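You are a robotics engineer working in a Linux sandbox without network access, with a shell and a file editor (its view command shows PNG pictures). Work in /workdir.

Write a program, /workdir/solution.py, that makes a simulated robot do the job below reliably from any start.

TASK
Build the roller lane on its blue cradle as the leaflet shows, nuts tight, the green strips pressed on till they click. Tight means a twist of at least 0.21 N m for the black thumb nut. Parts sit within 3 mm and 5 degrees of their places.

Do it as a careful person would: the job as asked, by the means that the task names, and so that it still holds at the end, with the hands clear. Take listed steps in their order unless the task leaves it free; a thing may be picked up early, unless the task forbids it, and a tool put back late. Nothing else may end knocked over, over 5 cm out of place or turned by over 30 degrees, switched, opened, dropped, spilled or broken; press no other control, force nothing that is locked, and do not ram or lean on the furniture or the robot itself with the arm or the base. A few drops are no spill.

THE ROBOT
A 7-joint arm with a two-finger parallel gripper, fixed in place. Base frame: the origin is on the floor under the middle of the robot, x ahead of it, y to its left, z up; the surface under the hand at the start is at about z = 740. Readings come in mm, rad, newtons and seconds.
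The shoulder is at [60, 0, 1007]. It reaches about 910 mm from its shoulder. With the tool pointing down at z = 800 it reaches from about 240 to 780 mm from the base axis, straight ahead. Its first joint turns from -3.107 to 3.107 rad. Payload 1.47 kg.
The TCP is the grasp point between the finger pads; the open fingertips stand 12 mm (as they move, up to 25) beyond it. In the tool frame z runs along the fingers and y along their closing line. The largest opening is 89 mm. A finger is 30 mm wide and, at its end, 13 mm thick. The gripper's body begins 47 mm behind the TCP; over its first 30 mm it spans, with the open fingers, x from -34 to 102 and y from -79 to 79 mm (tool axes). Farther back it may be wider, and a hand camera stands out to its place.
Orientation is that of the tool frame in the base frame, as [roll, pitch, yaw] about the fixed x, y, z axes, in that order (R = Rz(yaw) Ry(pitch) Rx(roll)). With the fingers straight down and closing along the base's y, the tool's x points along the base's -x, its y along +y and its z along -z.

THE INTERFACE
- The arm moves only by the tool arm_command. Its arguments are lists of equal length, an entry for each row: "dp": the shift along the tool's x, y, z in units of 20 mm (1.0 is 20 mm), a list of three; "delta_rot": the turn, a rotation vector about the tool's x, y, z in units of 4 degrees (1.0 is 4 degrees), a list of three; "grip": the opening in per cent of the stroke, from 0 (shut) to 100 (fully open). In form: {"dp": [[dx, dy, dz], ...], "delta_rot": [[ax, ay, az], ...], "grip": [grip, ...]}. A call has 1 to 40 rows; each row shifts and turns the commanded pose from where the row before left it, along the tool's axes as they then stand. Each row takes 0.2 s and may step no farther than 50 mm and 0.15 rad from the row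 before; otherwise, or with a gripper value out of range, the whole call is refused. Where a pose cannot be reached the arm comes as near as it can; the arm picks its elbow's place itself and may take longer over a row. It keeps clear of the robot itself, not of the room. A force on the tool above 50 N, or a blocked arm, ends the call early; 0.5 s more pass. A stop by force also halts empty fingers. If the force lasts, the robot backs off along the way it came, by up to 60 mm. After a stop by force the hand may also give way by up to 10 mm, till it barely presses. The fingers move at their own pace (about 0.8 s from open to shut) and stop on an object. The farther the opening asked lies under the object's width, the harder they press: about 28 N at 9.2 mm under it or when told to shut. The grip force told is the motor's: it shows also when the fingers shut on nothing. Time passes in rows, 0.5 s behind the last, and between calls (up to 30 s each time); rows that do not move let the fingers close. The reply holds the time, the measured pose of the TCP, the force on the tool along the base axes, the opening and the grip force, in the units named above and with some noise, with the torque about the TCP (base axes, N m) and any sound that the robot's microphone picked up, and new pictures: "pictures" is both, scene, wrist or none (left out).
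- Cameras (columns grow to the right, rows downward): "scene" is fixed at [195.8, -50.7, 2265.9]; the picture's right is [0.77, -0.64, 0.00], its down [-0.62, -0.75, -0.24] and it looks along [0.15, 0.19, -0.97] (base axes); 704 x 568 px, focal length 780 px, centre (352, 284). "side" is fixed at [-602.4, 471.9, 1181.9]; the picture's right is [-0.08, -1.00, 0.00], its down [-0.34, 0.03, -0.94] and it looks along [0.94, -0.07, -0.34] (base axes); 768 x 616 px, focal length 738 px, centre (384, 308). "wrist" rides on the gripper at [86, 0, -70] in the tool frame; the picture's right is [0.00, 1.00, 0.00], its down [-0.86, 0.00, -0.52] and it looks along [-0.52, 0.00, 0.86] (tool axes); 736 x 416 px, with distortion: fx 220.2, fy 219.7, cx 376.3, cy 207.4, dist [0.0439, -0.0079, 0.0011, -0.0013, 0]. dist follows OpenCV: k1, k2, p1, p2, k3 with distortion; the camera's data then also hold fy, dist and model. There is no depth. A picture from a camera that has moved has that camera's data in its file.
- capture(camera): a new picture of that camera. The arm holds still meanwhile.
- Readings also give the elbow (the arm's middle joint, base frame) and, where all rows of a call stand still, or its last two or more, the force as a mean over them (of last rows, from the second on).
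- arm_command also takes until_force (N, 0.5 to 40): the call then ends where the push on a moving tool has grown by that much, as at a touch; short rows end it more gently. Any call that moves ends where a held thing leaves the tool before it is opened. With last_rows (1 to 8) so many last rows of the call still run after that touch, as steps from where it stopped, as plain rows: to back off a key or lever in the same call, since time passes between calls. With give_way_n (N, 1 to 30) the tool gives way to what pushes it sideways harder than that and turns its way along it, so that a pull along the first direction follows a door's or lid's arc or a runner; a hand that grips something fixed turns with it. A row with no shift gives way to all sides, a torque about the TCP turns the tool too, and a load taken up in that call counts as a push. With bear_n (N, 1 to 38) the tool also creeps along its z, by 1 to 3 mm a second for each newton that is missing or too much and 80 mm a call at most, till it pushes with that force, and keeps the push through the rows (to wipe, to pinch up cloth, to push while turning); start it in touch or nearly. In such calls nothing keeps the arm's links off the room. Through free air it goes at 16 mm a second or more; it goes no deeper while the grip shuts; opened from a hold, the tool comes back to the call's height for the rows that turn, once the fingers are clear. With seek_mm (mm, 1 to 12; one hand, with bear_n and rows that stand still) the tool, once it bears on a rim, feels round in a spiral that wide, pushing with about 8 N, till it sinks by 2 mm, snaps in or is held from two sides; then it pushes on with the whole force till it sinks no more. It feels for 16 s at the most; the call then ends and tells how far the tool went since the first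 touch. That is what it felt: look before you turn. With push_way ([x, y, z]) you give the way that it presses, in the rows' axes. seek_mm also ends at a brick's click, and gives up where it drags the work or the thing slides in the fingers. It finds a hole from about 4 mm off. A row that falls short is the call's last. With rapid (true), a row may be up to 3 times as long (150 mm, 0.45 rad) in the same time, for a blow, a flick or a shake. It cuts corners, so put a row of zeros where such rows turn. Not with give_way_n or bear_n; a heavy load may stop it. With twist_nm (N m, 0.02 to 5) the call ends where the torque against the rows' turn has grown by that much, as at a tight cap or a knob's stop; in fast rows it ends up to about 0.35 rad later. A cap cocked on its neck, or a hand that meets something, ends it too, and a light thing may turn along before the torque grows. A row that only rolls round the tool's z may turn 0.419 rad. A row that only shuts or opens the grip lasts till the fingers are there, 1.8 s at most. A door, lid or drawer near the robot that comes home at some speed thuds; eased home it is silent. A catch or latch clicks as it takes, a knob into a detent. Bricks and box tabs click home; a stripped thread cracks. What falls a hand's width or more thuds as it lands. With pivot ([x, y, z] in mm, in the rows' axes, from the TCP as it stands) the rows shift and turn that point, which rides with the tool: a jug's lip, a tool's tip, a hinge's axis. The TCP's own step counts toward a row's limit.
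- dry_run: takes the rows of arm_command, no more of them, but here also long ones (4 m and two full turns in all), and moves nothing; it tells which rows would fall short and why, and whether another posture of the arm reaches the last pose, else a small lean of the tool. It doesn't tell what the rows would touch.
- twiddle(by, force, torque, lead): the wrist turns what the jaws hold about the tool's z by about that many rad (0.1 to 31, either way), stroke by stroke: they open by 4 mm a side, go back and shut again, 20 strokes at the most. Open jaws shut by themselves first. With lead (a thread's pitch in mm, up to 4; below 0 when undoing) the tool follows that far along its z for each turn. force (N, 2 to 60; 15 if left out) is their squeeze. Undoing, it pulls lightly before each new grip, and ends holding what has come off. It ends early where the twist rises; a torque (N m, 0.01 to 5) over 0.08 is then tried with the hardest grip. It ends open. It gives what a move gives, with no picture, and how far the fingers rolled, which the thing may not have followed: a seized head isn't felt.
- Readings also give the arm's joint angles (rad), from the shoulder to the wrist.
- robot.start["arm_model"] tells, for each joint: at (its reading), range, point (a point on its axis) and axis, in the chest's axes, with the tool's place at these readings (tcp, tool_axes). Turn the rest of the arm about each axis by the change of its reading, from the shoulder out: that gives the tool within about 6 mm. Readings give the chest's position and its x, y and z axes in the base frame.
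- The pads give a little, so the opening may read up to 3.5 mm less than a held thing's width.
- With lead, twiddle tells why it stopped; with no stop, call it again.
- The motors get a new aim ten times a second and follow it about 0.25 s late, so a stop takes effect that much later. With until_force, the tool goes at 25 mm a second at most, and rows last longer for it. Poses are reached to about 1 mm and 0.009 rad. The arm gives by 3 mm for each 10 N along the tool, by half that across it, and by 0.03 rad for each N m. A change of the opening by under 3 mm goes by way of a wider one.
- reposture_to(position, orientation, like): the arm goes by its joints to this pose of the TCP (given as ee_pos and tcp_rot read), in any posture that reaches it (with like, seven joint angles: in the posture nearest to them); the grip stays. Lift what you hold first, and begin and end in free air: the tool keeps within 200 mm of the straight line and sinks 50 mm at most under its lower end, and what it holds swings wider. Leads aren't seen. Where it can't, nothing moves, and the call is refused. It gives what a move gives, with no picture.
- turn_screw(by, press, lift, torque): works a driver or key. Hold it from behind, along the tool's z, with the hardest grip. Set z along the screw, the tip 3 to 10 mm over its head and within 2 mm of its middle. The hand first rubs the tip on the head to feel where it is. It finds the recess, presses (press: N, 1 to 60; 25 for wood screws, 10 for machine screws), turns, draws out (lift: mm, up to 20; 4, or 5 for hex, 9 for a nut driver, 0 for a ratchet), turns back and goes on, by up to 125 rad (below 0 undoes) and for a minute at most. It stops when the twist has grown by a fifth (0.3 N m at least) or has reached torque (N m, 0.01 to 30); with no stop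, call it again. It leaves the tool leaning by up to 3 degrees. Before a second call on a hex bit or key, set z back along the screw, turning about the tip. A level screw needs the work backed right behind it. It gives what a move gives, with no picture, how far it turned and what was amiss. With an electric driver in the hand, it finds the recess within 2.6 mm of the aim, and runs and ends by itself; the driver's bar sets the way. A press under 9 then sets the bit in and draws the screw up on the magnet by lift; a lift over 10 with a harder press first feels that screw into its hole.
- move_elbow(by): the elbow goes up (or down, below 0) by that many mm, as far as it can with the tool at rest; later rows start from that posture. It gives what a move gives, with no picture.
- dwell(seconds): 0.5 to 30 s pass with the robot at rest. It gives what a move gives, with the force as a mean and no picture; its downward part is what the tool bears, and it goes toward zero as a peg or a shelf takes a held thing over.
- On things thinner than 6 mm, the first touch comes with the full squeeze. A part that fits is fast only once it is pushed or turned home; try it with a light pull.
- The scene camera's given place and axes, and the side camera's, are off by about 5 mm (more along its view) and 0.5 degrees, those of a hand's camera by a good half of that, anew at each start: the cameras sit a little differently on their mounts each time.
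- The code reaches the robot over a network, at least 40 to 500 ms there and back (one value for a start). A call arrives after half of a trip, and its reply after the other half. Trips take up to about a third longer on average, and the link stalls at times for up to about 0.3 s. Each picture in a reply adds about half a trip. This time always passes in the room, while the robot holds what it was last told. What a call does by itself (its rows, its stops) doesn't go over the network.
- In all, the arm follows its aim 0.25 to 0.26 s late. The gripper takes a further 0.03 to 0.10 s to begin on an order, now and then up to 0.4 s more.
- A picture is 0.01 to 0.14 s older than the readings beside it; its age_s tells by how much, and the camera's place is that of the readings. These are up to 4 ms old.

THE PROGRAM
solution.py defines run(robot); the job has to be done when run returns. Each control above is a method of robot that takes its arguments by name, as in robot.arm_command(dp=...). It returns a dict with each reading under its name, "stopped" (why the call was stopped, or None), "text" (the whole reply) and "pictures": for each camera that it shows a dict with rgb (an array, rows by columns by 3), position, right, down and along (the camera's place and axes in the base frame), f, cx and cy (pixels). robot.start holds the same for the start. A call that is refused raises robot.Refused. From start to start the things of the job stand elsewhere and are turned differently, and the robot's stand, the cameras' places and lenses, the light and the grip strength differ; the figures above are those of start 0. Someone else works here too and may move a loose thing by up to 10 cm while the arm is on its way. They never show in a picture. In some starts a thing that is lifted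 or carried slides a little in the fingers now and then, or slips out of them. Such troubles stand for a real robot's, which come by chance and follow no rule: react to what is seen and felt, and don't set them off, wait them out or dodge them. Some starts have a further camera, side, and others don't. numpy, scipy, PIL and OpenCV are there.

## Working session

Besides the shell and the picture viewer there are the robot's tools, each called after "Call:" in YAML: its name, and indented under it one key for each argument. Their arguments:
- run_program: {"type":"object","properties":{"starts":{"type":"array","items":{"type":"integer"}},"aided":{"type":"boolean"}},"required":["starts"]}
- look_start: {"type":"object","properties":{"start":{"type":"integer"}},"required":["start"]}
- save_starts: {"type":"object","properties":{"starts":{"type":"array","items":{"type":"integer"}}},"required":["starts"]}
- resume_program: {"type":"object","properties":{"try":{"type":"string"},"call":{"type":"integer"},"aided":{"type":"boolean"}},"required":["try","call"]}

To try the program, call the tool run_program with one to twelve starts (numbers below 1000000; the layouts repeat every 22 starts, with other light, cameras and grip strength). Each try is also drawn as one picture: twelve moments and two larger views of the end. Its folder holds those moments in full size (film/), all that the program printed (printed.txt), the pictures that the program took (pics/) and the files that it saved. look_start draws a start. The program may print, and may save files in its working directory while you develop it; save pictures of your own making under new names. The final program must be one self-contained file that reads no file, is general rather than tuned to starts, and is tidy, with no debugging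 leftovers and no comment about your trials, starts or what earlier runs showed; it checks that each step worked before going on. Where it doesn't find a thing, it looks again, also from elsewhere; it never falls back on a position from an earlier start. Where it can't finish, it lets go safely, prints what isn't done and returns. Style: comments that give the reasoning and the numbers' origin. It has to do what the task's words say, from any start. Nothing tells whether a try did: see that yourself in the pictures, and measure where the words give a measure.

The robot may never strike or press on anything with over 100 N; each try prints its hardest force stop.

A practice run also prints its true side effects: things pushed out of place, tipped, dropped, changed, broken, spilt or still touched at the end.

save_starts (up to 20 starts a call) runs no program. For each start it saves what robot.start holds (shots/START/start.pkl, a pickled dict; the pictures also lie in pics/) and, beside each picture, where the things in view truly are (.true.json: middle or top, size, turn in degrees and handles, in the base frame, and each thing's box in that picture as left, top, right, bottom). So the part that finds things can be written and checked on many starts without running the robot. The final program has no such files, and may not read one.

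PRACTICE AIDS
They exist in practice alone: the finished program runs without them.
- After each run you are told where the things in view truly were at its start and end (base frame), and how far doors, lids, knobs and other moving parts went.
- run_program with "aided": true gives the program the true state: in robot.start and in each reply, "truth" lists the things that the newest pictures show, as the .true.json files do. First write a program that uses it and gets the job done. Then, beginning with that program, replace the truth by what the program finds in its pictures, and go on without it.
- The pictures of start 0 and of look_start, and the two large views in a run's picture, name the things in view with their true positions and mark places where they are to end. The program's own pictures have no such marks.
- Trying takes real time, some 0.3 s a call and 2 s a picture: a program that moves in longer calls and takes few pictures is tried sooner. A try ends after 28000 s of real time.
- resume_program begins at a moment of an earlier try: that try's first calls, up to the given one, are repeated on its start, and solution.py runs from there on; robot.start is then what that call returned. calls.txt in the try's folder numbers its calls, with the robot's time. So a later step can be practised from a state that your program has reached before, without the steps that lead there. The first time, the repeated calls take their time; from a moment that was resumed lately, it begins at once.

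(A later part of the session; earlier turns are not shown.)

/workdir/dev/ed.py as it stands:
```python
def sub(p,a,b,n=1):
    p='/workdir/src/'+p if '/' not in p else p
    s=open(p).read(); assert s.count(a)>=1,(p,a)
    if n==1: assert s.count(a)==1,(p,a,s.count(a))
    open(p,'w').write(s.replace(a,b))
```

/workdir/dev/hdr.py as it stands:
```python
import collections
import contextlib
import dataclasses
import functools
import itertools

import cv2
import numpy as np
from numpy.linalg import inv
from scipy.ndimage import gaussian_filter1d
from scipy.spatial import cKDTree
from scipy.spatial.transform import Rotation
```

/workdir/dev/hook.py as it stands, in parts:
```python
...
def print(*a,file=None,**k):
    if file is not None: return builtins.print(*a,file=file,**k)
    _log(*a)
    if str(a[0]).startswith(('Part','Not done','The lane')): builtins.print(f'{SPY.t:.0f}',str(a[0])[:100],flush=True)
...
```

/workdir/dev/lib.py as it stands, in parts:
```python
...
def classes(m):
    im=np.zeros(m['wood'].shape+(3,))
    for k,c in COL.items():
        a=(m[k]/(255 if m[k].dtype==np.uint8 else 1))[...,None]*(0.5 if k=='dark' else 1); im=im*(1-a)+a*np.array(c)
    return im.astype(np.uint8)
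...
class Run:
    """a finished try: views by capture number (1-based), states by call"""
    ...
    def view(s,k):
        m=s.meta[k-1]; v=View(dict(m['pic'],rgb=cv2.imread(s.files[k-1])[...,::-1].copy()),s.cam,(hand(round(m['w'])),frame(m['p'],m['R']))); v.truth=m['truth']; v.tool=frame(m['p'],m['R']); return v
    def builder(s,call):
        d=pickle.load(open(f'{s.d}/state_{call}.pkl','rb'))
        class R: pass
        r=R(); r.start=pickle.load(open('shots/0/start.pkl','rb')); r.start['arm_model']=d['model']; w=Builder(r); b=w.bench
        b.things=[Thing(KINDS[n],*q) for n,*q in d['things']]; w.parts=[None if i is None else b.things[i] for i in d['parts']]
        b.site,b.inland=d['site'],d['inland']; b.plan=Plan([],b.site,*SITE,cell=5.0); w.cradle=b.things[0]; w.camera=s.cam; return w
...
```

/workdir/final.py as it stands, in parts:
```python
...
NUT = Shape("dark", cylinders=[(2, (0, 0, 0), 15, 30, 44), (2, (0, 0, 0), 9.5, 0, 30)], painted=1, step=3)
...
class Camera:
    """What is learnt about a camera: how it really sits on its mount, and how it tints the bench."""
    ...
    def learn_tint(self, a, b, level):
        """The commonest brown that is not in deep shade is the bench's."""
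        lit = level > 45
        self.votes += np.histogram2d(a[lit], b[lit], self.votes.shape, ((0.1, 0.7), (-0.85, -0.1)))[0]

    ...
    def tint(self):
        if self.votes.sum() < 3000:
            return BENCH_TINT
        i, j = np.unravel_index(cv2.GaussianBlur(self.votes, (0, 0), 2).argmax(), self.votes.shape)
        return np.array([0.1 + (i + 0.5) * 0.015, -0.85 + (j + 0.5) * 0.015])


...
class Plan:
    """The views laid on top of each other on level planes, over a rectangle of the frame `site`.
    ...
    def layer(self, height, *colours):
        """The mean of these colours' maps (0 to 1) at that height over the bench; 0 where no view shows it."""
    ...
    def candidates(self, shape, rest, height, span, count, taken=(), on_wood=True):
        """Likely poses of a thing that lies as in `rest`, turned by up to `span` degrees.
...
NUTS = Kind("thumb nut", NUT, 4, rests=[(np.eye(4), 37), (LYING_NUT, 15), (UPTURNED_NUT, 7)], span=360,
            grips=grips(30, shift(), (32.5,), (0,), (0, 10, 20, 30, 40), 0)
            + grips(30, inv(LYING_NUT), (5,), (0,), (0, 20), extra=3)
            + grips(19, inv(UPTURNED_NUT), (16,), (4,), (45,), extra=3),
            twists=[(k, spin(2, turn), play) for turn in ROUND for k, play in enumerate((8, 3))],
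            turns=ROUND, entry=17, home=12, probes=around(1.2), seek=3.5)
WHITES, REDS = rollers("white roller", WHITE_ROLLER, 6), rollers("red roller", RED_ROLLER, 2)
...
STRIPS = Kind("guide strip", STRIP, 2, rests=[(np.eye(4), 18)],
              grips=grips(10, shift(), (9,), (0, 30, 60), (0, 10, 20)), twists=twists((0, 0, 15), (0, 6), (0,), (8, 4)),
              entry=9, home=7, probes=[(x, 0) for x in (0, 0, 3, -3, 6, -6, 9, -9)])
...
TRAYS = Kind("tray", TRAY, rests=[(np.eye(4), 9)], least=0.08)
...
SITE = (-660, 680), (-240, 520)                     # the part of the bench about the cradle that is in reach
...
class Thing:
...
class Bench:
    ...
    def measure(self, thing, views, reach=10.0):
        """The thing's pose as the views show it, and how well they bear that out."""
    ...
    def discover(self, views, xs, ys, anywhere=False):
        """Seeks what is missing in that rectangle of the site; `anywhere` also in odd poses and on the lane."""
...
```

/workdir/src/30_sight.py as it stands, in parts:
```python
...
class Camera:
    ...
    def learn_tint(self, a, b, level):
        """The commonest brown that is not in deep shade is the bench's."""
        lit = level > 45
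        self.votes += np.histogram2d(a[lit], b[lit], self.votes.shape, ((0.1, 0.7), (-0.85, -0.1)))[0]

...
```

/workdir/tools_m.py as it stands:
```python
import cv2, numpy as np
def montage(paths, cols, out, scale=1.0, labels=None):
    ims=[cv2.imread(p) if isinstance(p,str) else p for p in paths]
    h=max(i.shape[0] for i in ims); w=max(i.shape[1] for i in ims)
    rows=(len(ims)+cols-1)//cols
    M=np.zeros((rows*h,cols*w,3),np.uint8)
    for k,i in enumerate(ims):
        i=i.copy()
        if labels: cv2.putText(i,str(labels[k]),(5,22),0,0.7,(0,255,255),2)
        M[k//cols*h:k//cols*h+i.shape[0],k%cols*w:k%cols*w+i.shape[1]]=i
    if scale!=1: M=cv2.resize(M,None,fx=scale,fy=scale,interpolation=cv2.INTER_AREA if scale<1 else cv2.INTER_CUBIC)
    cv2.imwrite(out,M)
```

View /workdir/t.png

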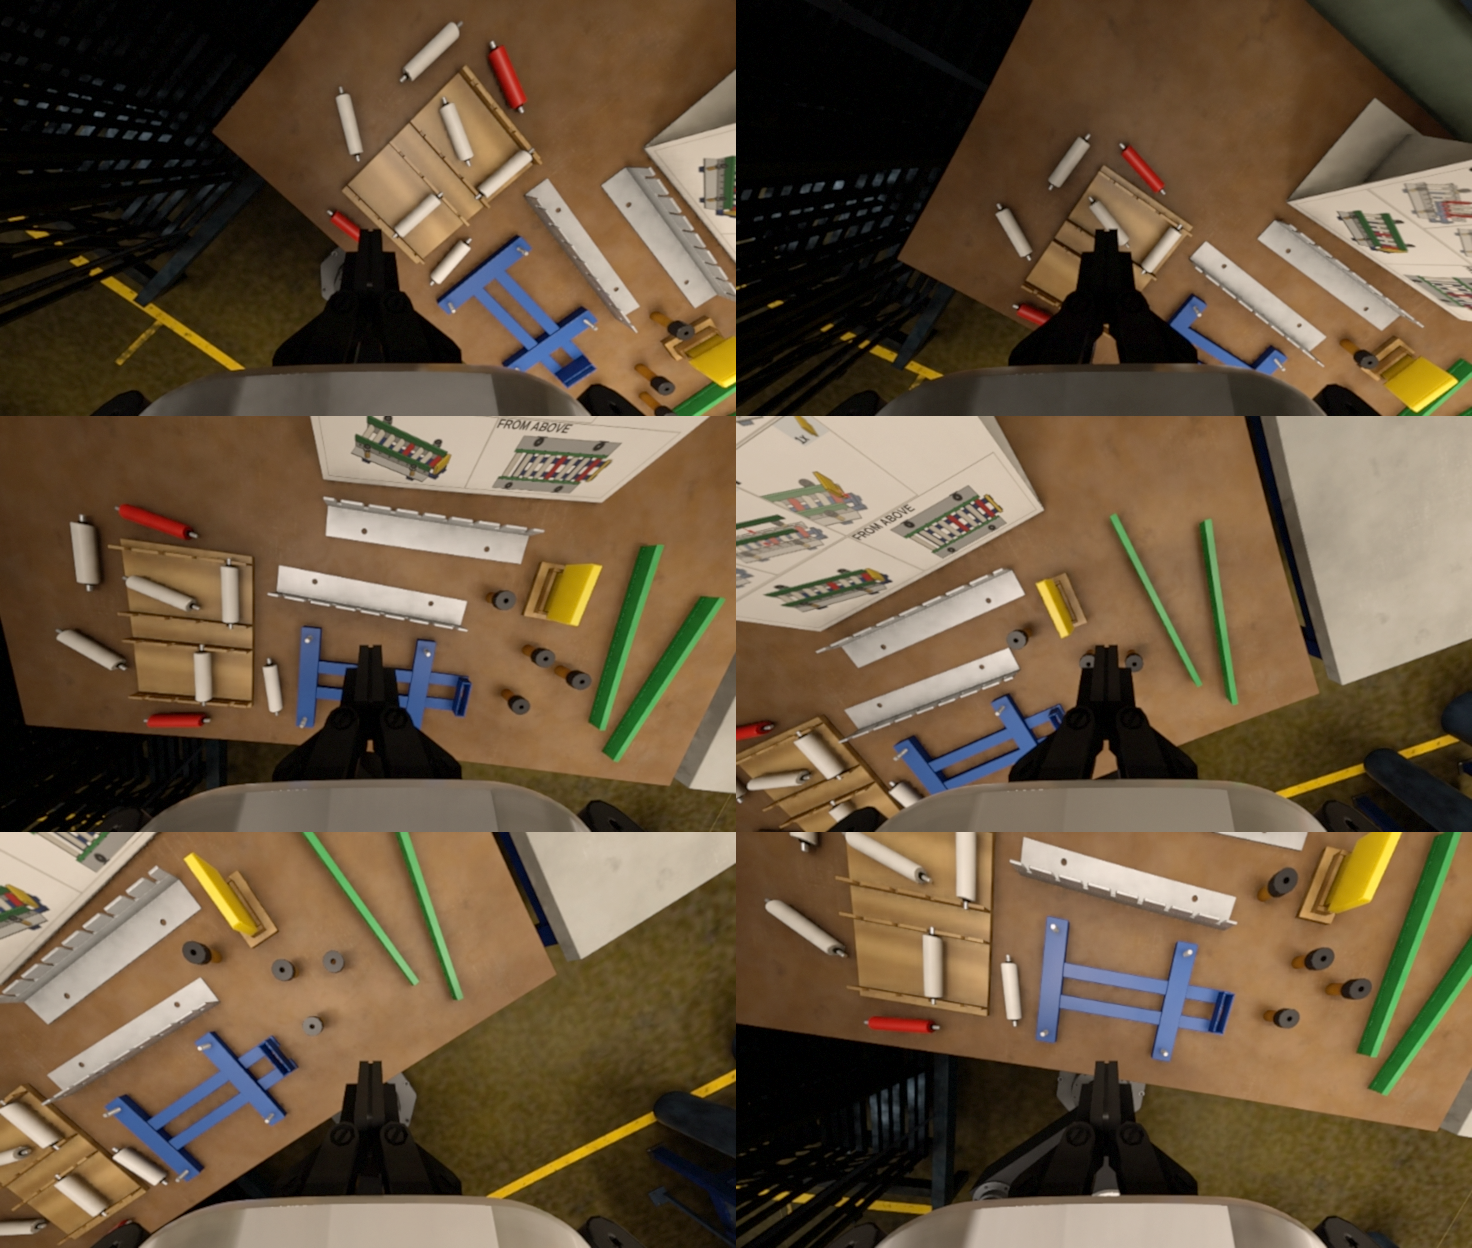

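```bash
cd /workdir && export OMP_NUM_THREADS=1 OPENBLAS_NUM_THREADS=1 && cat > dev/n2.py <<'E'
exec(open('dev/lib.py').read())
R=Run('019_start2'); w=R.builder(27); b=w.bench
V=[R.view(k) for k in range(2,13)]
print(R.cam.tint,R.cam.level)
plan=Plan(V,b.site,*SITE)
for sc,T in plan.candidates(NUT,np.eye(4),37,1,8):
    p,a=b.measure(Thing(NUTS,T),V); print(round(sc,2),(inv(b.site)@T)[:3,3],(inv(b.site)@p)[:3,3],round(a,2))
v=V[4]
for (x,y) in [(333,130),(312,194),(283,138),(198,120),(400,60),(350,200)]:
    c=v.rgb[y-1:y+2,x-7:x-4].reshape(-1,3).mean(0)+5; print(c,np.log(c[0]/c[1])-R.cam.tint[0]+0.28,np.log(c[2]/c[1])-R.cam.tint[1]-0.39,np.log(c.mean()/R.cam.level))
d,wd=plan.layer(37,'dark','wood')
cv2.imwrite('t.png',np.vstack([np.hstack([classes(V[4].maps),classes(V[5].maps)]),cv2.resize(np.uint8(255*np.dstack([wd*0,wd,d]))[::-1],(1472,832))]))
E
python3 dev/n2.py
```

```text
[ 0.39 -0.53] 67.704475
0.82 [273.   9.   0.] [275.88   9.61   0.44] 0.65
0.81 [291.  99.   0.] [291.54  99.23   0.32] 0.74
0.8 [360.  69.   0.] [359.39  68.04   0.35] 0.87
0.78 [207. 183.   0.] [206.57 183.7    0.29] 0.0
0.51 [ 339. -171.    0.] [ 335.47 -169.87    0.32] 0.12
0.37 [636. -75.   0.] [639.4  -80.06  -3.39] 0.33
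0.32 [633.  -3.   0.] [639.72  -5.56  -4.71] 0.27
0.32 [630. 162.   0.] [631.68 158.24   0.  ] 0.02
[96.33 86.22 76.89] -0.001613543402676998 0.0229334354344507 0.24477801997198764
[119.   107.78  96.56] -0.013448001049679581 0.027547053767963514 0.46491921003452813
[84.33 75.44 67.67] -0.0011193501630660796 0.028697140151200784 0.1131414355302794
[10.56  8.44  6.89] 0.11064355131420983 -0.0660989552412396 -2.0599506965653096
[144.89 102.89  63.78] 0.229817507840419 -0.340744838326613 0.4278130980234706
[147.33 105.    70.  ] 0.22623724325206523 -0.2679651081081645 0.461821633990394
```

View /workdir/t.png

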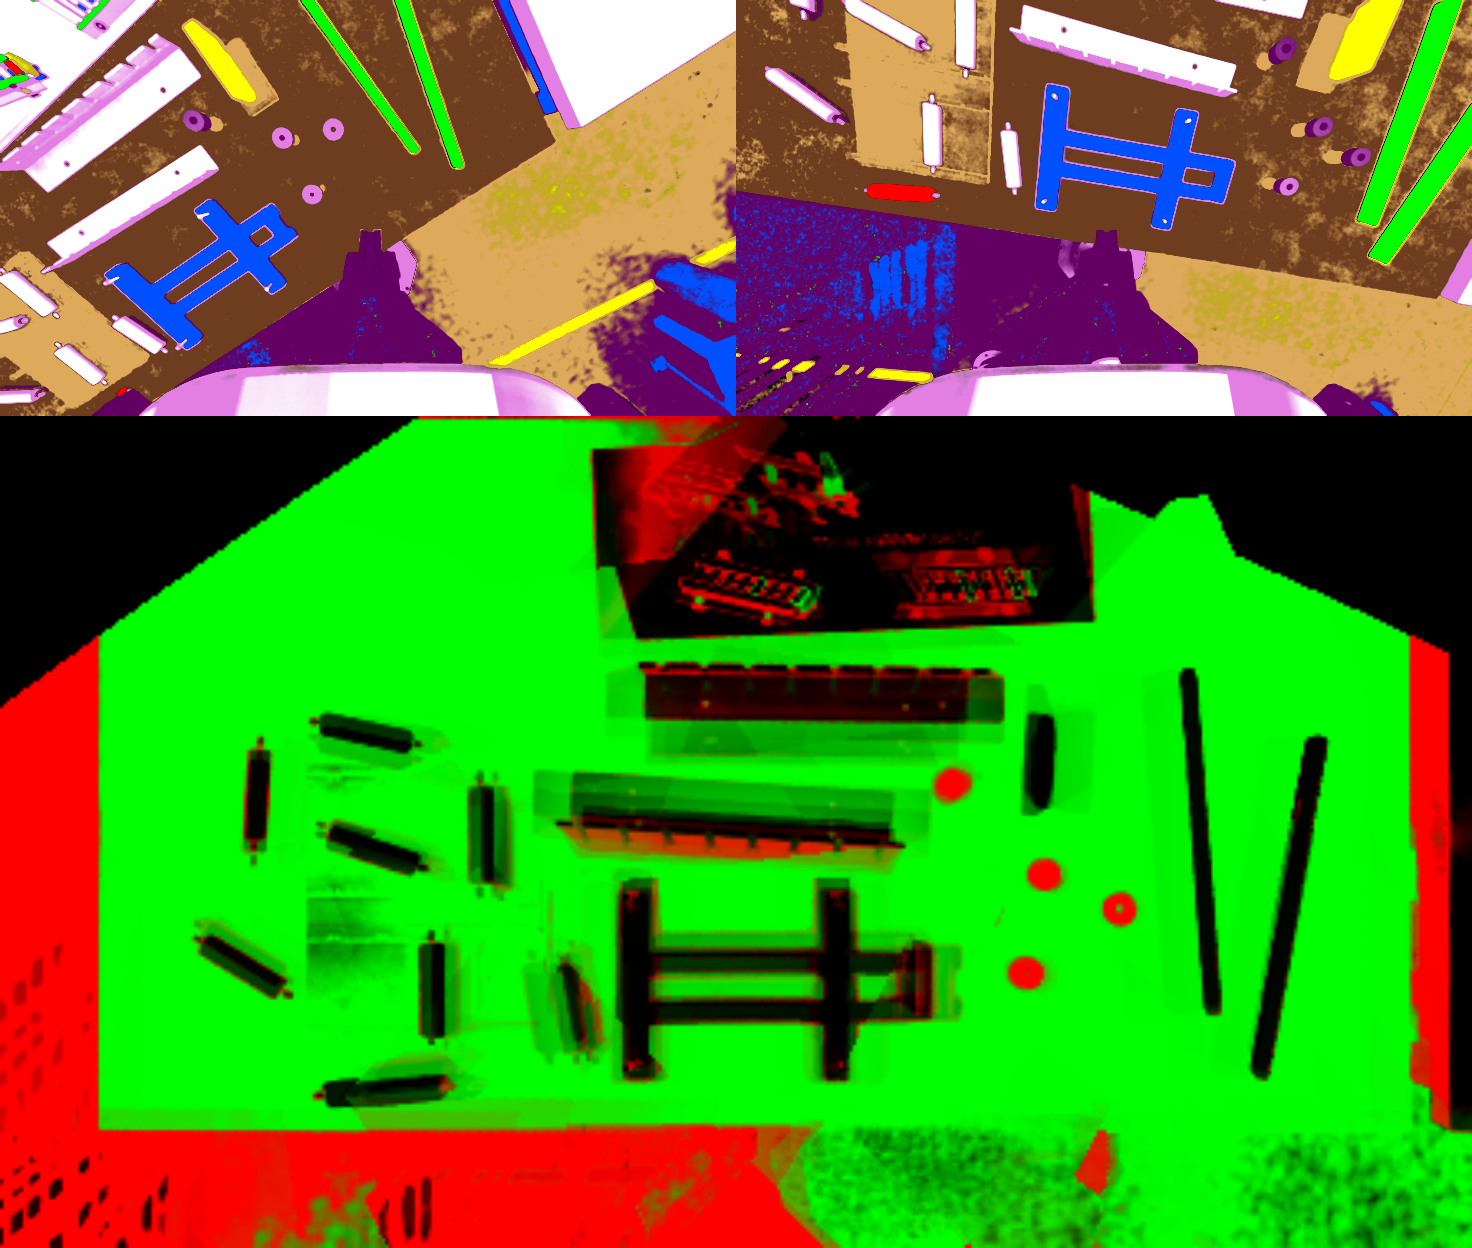

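```bash
cd /workdir && export OMP_NUM_THREADS=1 OPENBLAS_NUM_THREADS=1 && cat > dev/n3.py <<'E'
exec(open('dev/lib.py').read())
R=Run('019_start2'); w=R.builder(27); b=w.bench
mount=R.cam.mount; R.cam=Camera()
V=[R.view(k) for k in range(1,13)][1:]; R.cam.mount=mount
b.things=[t for t in b.things if t.kind not in (NUTS,TRAYS)]
print(R.cam.tint,R.cam.level)
plan=Plan(V,b.site,*SITE)
for sc,T in plan.candidates(NUT,np.eye(4),37,1,6):
    p,a=b.measure(Thing(NUTS,T),V); print(round(sc,2),(inv(b.site)@T)[:3,3],(inv(b.site)@p)[:3,3],round(a,2))
b.discover(V,*SITE); print([(t.kind.name,(inv(b.site)@t.pose)[:3,3]) for t in b.things if t.kind is NUTS])
E
python3 dev/n3.py; diff <(sed -n 1,1480p runs/019_start2/solution.py) <(sed -n 1,1480p final.py) | head -20
```

```text
[ 0.39 -0.53] 67.704475
0.71 [207. 183.   0.] [206.58 183.54   0.31] 0.64
0.42 [633. -24.   0.] [636.67 -30.     7.71] 0.2
0.4 [ 363. -150.    0.] [ 364.71 -151.82   -2.92] 0.1
0.4 [633. -75.   0.] [639.56 -81.7   -3.17] 0.2
0.34 [276.   9.   0.] [275.9    9.6    0.43] 0.48
0.33 [294.  99.   0.] [291.53  99.21   0.32] 0.52
[('thumb nut', array([206.58, 183.54,   0.31]))]
```

```bash
cd /workdir && export OMP_NUM_THREADS=1 OPENBLAS_NUM_THREADS=1 && cat > dev/n4.py <<'E'
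exec(open('dev/lib.py').read())
for n in (2,15,4,1,9):
    R=Run(f'019_start{n}'); R.cam=Camera(); o=[]
    for k in range(1,16):
        v=R.view(k); o.append(f'{R.cam.tint[0]:.2f},{R.cam.tint[1]:.2f}:{R.cam.level:.0f}')
    print(n,' '.join(o))
E
python3 dev/n4.py
```

```text
2 0.38,-0.51:91 0.39,-0.54:63 0.41,-0.56:57 0.41,-0.56:71 0.39,-0.53:82 0.11,-0.14:160 0.39,-0.53:94 0.39,-0.53:80 0.39,-0.53:83 0.39,-0.53:84 0.39,-0.53:81 0.39,-0.53:68 0.39,-0.53:73 0.39,-0.53:78 0.39,-0.53:78
15 0.38,-0.56:125 0.39,-0.57:105 0.39,-0.57:88 0.39,-0.57:118 0.38,-0.56:135 0.38,-0.56:121 0.38,-0.56:132 0.38,-0.56:122 0.38,-0.56:114 0.38,-0.56:106 0.38,-0.56:130 0.38,-0.56:126 0.38,-0.56:129 0.38,-0.56:118 0.38,-0.56:131
4 0.24,-0.39:112 0.26,-0.41:77 0.26,-0.41:73 0.26,-0.41:102 0.24,-0.39:117 0.24,-0.39:106 0.24,-0.39:111 0.24,-0.39:91 0.24,-0.39:112 0.24,-0.39:101 0.24,-0.39:103 0.24,-0.39:110 0.24,-0.39:96 0.24,-0.39:98 0.24,-0.39:94
1 0.32,-0.44:92 0.32,-0.44:82 0.32,-0.44:75 0.32,-0.44:96 0.32,-0.44:102 0.32,-0.44:95 0.32,-0.44:89 0.32,-0.44:97 0.32,-0.44:97 0.32,-0.44:91 0.32,-0.44:97 0.32,-0.44:93 0.32,-0.44:84 0.32,-0.44:93 0.32,-0.44:94
9 0.35,-0.48:114 0.38,-0.51:79 0.39,-0.53:71 0.38,-0.51:93 0.38,-0.51:106 0.36,-0.50:112 0.36,-0.50:114 0.36,-0.50:103 0.36,-0.50:96 0.36,-0.50:109 0.36,-0.50:103 0.36,-0.50:92 0.36,-0.50:90 0.36,-0.50:90 0.36,-0.50:97
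```

```bash
cd /workdir && export OMP_NUM_THREADS=1 OPENBLAS_NUM_THREADS=1 && cat > dev/n5.py <<'E'
exec(open('dev/lib.py').read())
import os
for s in sorted(os.listdir('shots'),key=lambda x:int(x) if x.isdigit() else 0):
    f=f'shots/{s}/start.pkl'
    if not os.path.exists(f): continue
    st=pickle.load(open(f,'rb')); o=[]
    for name,p in st['pictures'].items():
        rgb=cv2.GaussianBlur(p['rgb'].astype(np.float32),(0,0),0.6)+5
        a,b,l=np.log(rgb[...,0]/rgb[...,1]),np.log(rgb[...,2]/rgb[...,1]),rgb.mean(2)
        c=Camera(); c.learn_tint(a,b,l)
        w=(l>150)&(abs(a-b)<0.36)&(l<245)
        o.append(f'{name[:2]} {c.tint[0]:.2f},{c.tint[1]:.2f} d{c.tint[0]-c.tint[1]:.2f} w{np.median(a[w]):.2f},{np.median(b[w]):.2f}')
    print(s,' | '.join(o))
E
python3 dev/n5.py 2>/dev/null
```

```text
0 sc 0.33,-0.44 d0.77 w0.03,-0.05 | wr 0.32,-0.44 d0.76 w0.03,-0.08 | si 0.30,-0.45 d0.76 w0.01,-0.06
1 sc 0.30,-0.39 d0.70 w0.01,-0.02 | wr 0.33,-0.47 d0.80 w0.03,-0.07 | si 0.38,-0.50 d0.88 w0.05,-0.09
2 sc 0.33,-0.53 d0.86 w0.04,-0.15 | wr 0.11,-0.12 d0.23 w0.10,-0.14 | si 0.35,-0.59 d0.93 w0.01,-0.12
3 sc 0.26,-0.32 d0.57 w0.00,-0.02 | wr 0.27,-0.33 d0.60 w0.03,-0.05 | si 0.35,-0.47 d0.81 w0.02,-0.05
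4 sc 0.26,-0.41 d0.67 w-0.01,-0.07 | wr 0.24,-0.38 d0.62 w0.01,-0.06 | si 0.21,-0.36 d0.57 w-0.04,-0.03
5 sc 0.33,-0.45 d0.79 w0.05,-0.09 | wr 0.27,-0.41 d0.68 w-0.01,-0.07 | si 0.36,-0.50 d0.86 w0.04,-0.07
6 sc 0.24,-0.35 d0.59 w-0.00,-0.04 | wr 0.30,-0.44 d0.74 w0.03,-0.09 | si 0.30,-0.47 d0.77 w0.03,-0.08
7 sc 0.27,-0.27 d0.54 w0.04,-0.01 | wr 0.33,-0.44 d0.77 w0.05,-0.08 | si 0.32,-0.44 d0.76 w0.03,-0.05
8 sc 0.24,-0.32 d0.56 w0.02,-0.08 | wr 0.30,-0.47 d0.77 w0.01,-0.07 | si 0.23,-0.42 d0.65 w-0.03,-0.04
9 sc 0.32,-0.42 d0.74 w0.07,-0.11 | wr 0.35,-0.47 d0.81 w0.08,-0.12 | si 0.30,-0.47 d0.77 w0.03,-0.09
10 sc 0.33,-0.48 d0.81 w0.05,-0.16 | wr 0.38,-0.60 d0.98 w0.05,-0.14 | si 0.39,-0.60 d0.99 w0.10,-0.16
11 sc 0.29,-0.36 d0.65 w0.06,-0.08 | wr 0.29,-0.44 d0.72 w-0.00,-0.06 | si 0.29,-0.45 d0.74 w0.01,-0.07
12 sc 0.24,-0.35 d0.59 w0.01,-0.07 | wr 0.21,-0.35 d0.56 w-0.06,-0.01 | si 0.29,-0.39 d0.68 w0.03,-0.05
13 sc 0.30,-0.38 d0.68 w0.04,-0.03 | wr 0.33,-0.39 d0.73 w0.05,-0.04 | si 0.41,-0.53 d0.93 w0.07,-0.09
14 sc 0.27,-0.39 d0.67 w0.04,-0.11 | wr 0.33,-0.51 d0.84 w0.02,-0.08 | si 0.36,-0.54 d0.91 w0.03,-0.08
15 sc 0.27,-0.42 d0.69 w0.03,-0.13 | wr 0.39,-0.57 d0.96 w0.09,-0.19 | si 0.30,-0.56 d0.86 w0.03,-0.13
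16 sc 0.27,-0.41 d0.68 w0.02,-0.08 | wr 0.29,-0.47 d0.75 w0.01,-0.10 | si 0.36,-0.56 d0.92 w0.03,-0.10
17 sc 0.21,-0.30 d0.52 w-0.03,-0.03 | wr 0.24,-0.36 d0.60 w-0.01,-0.05 | si 0.30,-0.45 d0.76 w-0.01,-0.04
18 sc 0.32,-0.41 d0.72 w0.06,-0.10 | wr 0.41,-0.54 d0.95 w0.09,-0.12 | si 0.35,-0.50 d0.84 w0.06,-0.09
19 sc 0.35,-0.47 d0.81 w0.05,-0.10 | wr 0.42,-0.57 d0.99 w0.09,-0.14 | si 0.38,-0.54 d0.92 w0.09,-0.13
20 sc 0.38,-0.51 d0.89 w0.07,-0.11 | wr 0.11,-0.11 d0.22 w0.10,-0.14 | si 0.33,-0.51 d0.84 w0.04,-0.08
21 sc 0.26,-0.36 d0.62 w0.02,-0.06 | wr 0.30,-0.45 d0.76 w0.00,-0.05 | si 0.27,-0.42 d0.69 w-0.00,-0.06
22 sc 0.29,-0.41 d0.69 w0.04,-0.11 | wr 0.35,-0.53 d0.88 w0.07,-0.15 | si 0.45,-0.68 d1.13 w0.08,-0.13
23 sc 0.26,-0.33 d0.59 w0.02,-0.04 | wr 0.29,-0.38 d0.67 w0.02,-0.04 | si 0.38,-0.50 d0.88 w0.04,-0.07
24 sc 0.29,-0.36 d0.65 w0.05,-0.10 | wr 0.33,-0.47 d0.80 w0.04,-0.08 | si 0.29,-0.44 d0.72 w0.01,-0.05
26 sc 0.26,-0.36 d0.62 w0.01,-0.08 | wr 0.29,-0.44 d0.72 w0.03,-0.08 | si 0.29,-0.45 d0.74 w0.01,-0.07
31 sc 0.30,-0.36 d0.67 w0.03,-0.03 | wr 0.30,-0.44 d0.74 w0.03,-0.07 | si 0.33,-0.48 d0.81 w0.05,-0.11
33 sc 0.33,-0.44 d0.77 w0.03,-0.04 | wr 0.33,-0.47 d0.80 w0.04,-0.08 | si 0.32,-0.53 d0.84 w0.04,-0.13
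34 sc 0.30,-0.32 d0.62 w0.07,-0.08 | wr 0.32,-0.39 d0.71 w0.03,-0.04 | si 0.27,-0.44 d0.71 w-0.01,-0.05
46 sc 0.27,-0.32 d0.59 w0.04,-0.07 | wr 0.41,-0.51 d0.92 w0.08,-0.11 | si 0.32,-0.42 d0.74 w0.05,-0.08
48 sc 0.35,-0.44 d0.79 w0.07,-0.10 | wr 0.26,-0.41 d0.67 w-0.03,-0.06 | si 0.36,-0.50 d0.86 w0.05,-0.08
53 sc 0.23,-0.41 d0.64 w-0.04,-0.09 | wr 0.36,-0.56 d0.92 w0.04,-0.11 | si 0.18,-0.20 d0.38 w0.16,-0.17
55 sc 0.27,-0.41 d0.68 w0.04,-0.11 | wr 0.32,-0.51 d0.83 w0.04,-0.13 | si 0.35,-0.57 d0.92 w0.06,-0.14
56 sc 0.33,-0.41 d0.74 w0.02,-0.04 | wr 0.33,-0.42 d0.76 w0.02,-0.03 | si 0.30,-0.39 d0.70 w0.03,-0.04
70 sc 0.35,-0.47 d0.81 w0.04,-0.08 | wr 0.33,-0.48 d0.81 w0.04,-0.12 | si 0.39,-0.56 d0.95 w0.09,-0.12
75 sc 0.28,-0.39 d0.67 w0.00,-0.00 | wr 0.32,-0.39 d0.71 w0.04,-0.05 | si 0.36,-0.50 d0.86 w0.02,-0.05
92 sc 0.27,-0.38 d0.65 w0.02,-0.09 | wr 0.24,-0.38 d0.62 w-0.00,-0.05 | si 0.26,-0.38 d0.64 w0.00,-0.06
97 sc 0.27,-0.32 d0.59 w0.04,-0.05 | wr 0.30,-0.41 d0.71 w0.01,-0.02 | si 0.32,-0.41 d0.72 w0.06,-0.06
114 sc 0.26,-0.38 d0.64 w0.02,-0.11 | wr 0.30,-0.47 d0.77 w0.04,-0.10 | si 0.33,-0.51 d0.84 w0.02,-0.09
119 sc 0.24,-0.33 d0.57 w0.00,-0.05 | wr 0.26,-0.38 d0.64 w-0.00,-0.06 | si 0.26,-0.41 d0.67 w-0.01,-0.06
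```

```bash
cd /workdir && export OMP_NUM_THREADS=1 OPENBLAS_NUM_THREADS=1 && python3 - <<'E'
exec(open('dev/ed.py').read())
sub('30_sight.py','''        lit = level > 45
''','''        lit = (level > 45) & (a - b > 0.45)           # white gets to 0.35 under a warm cast; the bench has over 0.5
''')
E
python3 dev/n3.py; head -22 runs/019_start15/log.txt | cut -c1-200;  grep -n -A3 "discover" runs/019_start15/log.txt | sed -n 5,30p | cut -c1-200; grep -A3 "discover" runs/019_start4/log.txt | sed -n 5,14p | cut -c1-200; grep "guide strip \[" runs/019_start4/log.txt | head -3
```

```text
[ 0.39 -0.53] 67.704475
0.82 [273.   9.   0.] [275.92   9.57   0.43] 0.66
0.81 [291.  99.   0.] [291.53  99.22   0.32] 0.74
0.79 [360.  69.   0.] [359.4   68.03   0.34] 0.8
0.78 [207. 183.   0.] [206.59 183.53   0.31] 0.66
0.37 [636. -75.   0.] [639.4  -80.06  -3.39] 0.33
0.33 [ 345. -171.    0.] [ 332.99 -157.77    0.31] 0.11
[('thumb nut', array([359.4 ,  68.03,   0.34])), ('thumb nut', array([291.53,  99.22,   0.32])), ('thumb nut', array([275.92,   9.57,   0.43])), ('thumb nut', array([206.59, 183.53,   0.31]))]
67 #27 p12 discover 11 False 47s missing {'red roller': 1, 'white roller': 1}
       cradle [ 2.5  3.2 -0. ] y0.0 p0.1 r0.1
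       rail [ 67.1 308.8   0. ] y7.7 p-0.0 r0.0
       rail [ 19.7 217.1   0. ] y2.3 p-0.1 r0.6
       leaflet [  5.8 374.    8.7] y2.3 p0.0 r59.8
       guide strip [361.4 231.6   0.7] y81.9 p0.1 r-5.8
       guide strip [446.7 150.6  -0.1] y88.7 p0.1 r-7.0
       end stop [253.1 201.    8.8] y104.8 p0.0 r-0.0
       holder [253.1 201.    8.8] y104.8 p0.0 r-0.0
       red roller [-371.6  -97.1   10.9] y26.5 p-0.0 r0.0
       white roller [-434.3    4.4   13.4] y149.3 p-2.2 r-0.1
       white roller [-367.4  254.6   13.5] y173.7 p-0.2 r0.0
       white roller [-451.2  107.6   11. ] y167.8 p0.0 r-0.0
       white roller [-281.4  291.7   11.2] y93.0 p-0.0 r0.0
       white roller [-206.   -87.9   11. ] y35.1 p-0.1 r0.0
       thumb nut [294.6  -1.2  -0.4] y-0.0 p0.0 r0.0
       thumb nut [271.1  51.8  -0.3] y0.0 p0.0 r0.0
       thumb nut [ 94.4 140.5  -0.2] y0.0 p-0.0 r-0.0
       thumb nut [233.7 -31.2  -0.4] y0.2 p0.0 r0.0
       tray [-296.4   68.3    0.5] y3.9 p-0.0 r0.1
67 #27 p12 mount [ 0.9 -0.1  0. ] [0.32, 0.37, 0.03] [0.38, -0.56]
67 #27 p12 ==== STEP 1 rail
--
82:468 #236 p50 discover 3 False 4s missing {'red roller': 1, 'white roller': 1, 'thumb nut': 1}
83-       white roller [411.7  41.6  11. ] y93.8 p-0.0 r0.0
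84:468 #236 p50 discover 3 True 12s missing {'red roller': 1, 'white roller': 1}
85-       thumb nut [63.  15.6  9.4] y84.2 p-79.6 r-0.0
86:506 #248 p56 discover 6 False 8s missing {}
87-       red roller [-279.1  151.9   22. ] y93.9 p0.2 r0.3
88-       white roller [-228.6  149.1   14.7] y93.8 p-0.1 r0.0
89-525 #254 p59   follow 3 cradle [2.6 2.6 0. ] y0.2 p0.0 r0.1 m0.64 moved 0.2  err[-0.7 -0.5  0.8] yaw -0.3 tilt 0 
--
95:545 #269 p65 discover 3 False 1s missing {'thumb nut': 1}
96:545 #269 p65 discover 3 True 4s missing {}
97-       thumb nut [375.3  15.1   9. ] y-149.2 p-79.6 r-0.0
98-Part 4 (thumb nut): the thumb nut was not where it had been.
99-559 #275 p68   follow 3 cradle [ 2.6  2.7 -0.2] y0.3 p0.1 r-0.0 m0.66 moved 0.2  err[-0.7 -0.3  0.7] yaw -0.2 tilt 0 
--
106:579 #290 p74 discover 3 False 1s missing {'thumb nut': 1}
107:579 #290 p74 discover 3 True 5s missing {}
108-       thumb nut [145.2 -63.9  43.7] y-179.9 p0.0 r0.0
109-589 #293 p75   follow 1 thumb nut [233.6 -31.4  -0.4] y0.2 p0.0 r0.0 m1.00 moved 0.6  err[-0.3  0.  -0. ] yaw -75.3 tilt 0 
110-589 #293 p75   measure 4 thumb nut [233.4 -31.6  -0.4] y0.1 p-0.0 r0.0 m0.79 moved 0.3  err[-0.5 -0.2 -0.1] yaw -75.4 tilt 0 
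--
166:872 #466 p123 discover 6 False 0s missing {}
167-872 #466 p123 ==== STEP 5 thumb nut
168-872 #466 p123 PICK thumb nut [142.9 -61.2  43.7] y-179.9 p0.0 r0.0
169-884 #474 p126   follow 3 thumb nut [142.4 -61.1  43.7] y-179.9 p0.0 r0.0 m0.56 moved 0.6  no truth
--
968 #518 p96 discover 3 False 4s missing {'guide strip': 1}
       white roller [-437.8  -58.6   11.1] y102.5 p-0.0 r-0.0
968 #518 p96 discover 3 True 3s missing {'guide strip': 1}
994 #530 p102 discover 6 False 6s missing {}
       guide strip [404.1  85.3   0.7] y88.8 p0.0 r-4.1
Part 9 (white roller): the white roller was not under the hand.
1007 #536 p105   follow 3 cradle [-2.3  0.9  0.2] y0.2 p0.1 r-0.3 m0.69 moved 0.2  err[1.2 0.4 0.7] yaw 0.0 tilt 0 
--
1263 #694 p150 discover 6 False 0s missing {}
       guide strip [470.  101.4   0.8] y101.3 p-0.2 r-0.0
       guide strip [404.1  85.3   0.7] y88.8 p0.0 r-4.1
1553 #879 p202 PICK guide strip [404.1  85.3   0.7] y88.8 p0.0 r-4.1
```

```bash
cd /workdir && export OMP_NUM_THREADS=1 OPENBLAS_NUM_THREADS=1 && cat > dev/n6.py <<'E'
exec(open('dev/lib.py').read())
out=[]
for name,kinds in (('019_start15',(REDS,WHITES)),('019_start4',(STRIPS,))):
    R=Run(name); w=R.builder(27); b=w.bench
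    mount=R.cam.mount; R.cam=Camera()
    V=[R.view(k) for k in range(1,13)][1:]; R.cam.mount=mount
    b.things=[t for t in b.things if t.kind not in kinds+(NUTS,TRAYS)]
    plan=Plan(V,b.site,*SITE)
    for k in kinds:
        taken=[(t.kind.shape,t.pose) for t in b.things if t.kind.shape.colour==k.shape.colour]
        for sc,T in plan.candidates(k.shape,*k.rests[0],k.span,k.count+2,taken):
            p,a=b.measure(Thing(k,T),V); print(k.name,round(sc,2),(inv(b.site)@T)[:3,3],(inv(b.site)@p)[:3,3],round(a,2))
    L=plan.layer(16,'wood','pale','red','green')
    out.append(cv2.resize(np.uint8(255*np.clip(np.dstack([L[1]+.2*L[0],L[1]+L[3]+.3*L[0],L[1]+L[2]+.4*L[0]]),0,1))[::-1],None,fx=1.65,fy=1.65))
    ims=[(255*(v.rgb[...,::-1]/255)**0.75).astype(np.uint8) for v in V]
    out.append(ims[0 if 'start15' in name else 4])
montage(out,2,'t.png')
E
python3 dev/n6.py
```

```text
red roller 0.71 [-375.  -96.   11.] [-371.6   -97.08   10.89] 0.63
red roller 0.63 [-279.  144.   11.] [-275.82  148.46   14.59] 0.34
red roller 0.22 [-306.  111.   11.] [-310.68  110.47   22.67] 0.17
white roller 0.87 [-366.  255.   11.] [-367.37  254.63   13.54] 0.87
white roller 0.87 [-453.  108.   11.] [-451.17  107.55   10.99] 0.81
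white roller 0.84 [-435.    6.   11.] [-434.28    4.36   13.36] 0.92
white roller 0.82 [-282.  291.   11.] [-281.42  291.67   11.23] 0.82
white roller 0.63 [-198.  -81.   11.] [-205.99  -87.92   11.02] 0.78
white roller 0.51 [-312.  255.   11.] [-310.08  255.46   17.81] 0.3
white roller 0.47 [-231.  153.   11.] [-232.13  143.76   23.47] 0.57
white roller 0.45 [ 360. -126.   11.] [ 362.39 -136.68   10.57] 0.13
guide strip 0.81 [468. 105.   0.] [470.02 101.32   0.76] 0.97
guide strip 0.76 [474.  78.   0.] [474.69  78.15   0.92] 0.87
guide strip 0.73 [477.  63.   0.] [477.7   63.15   0.93] 0.83
guide strip 0.7 [480.  48.   0.] [480.65  48.14   0.92] 0.79
```

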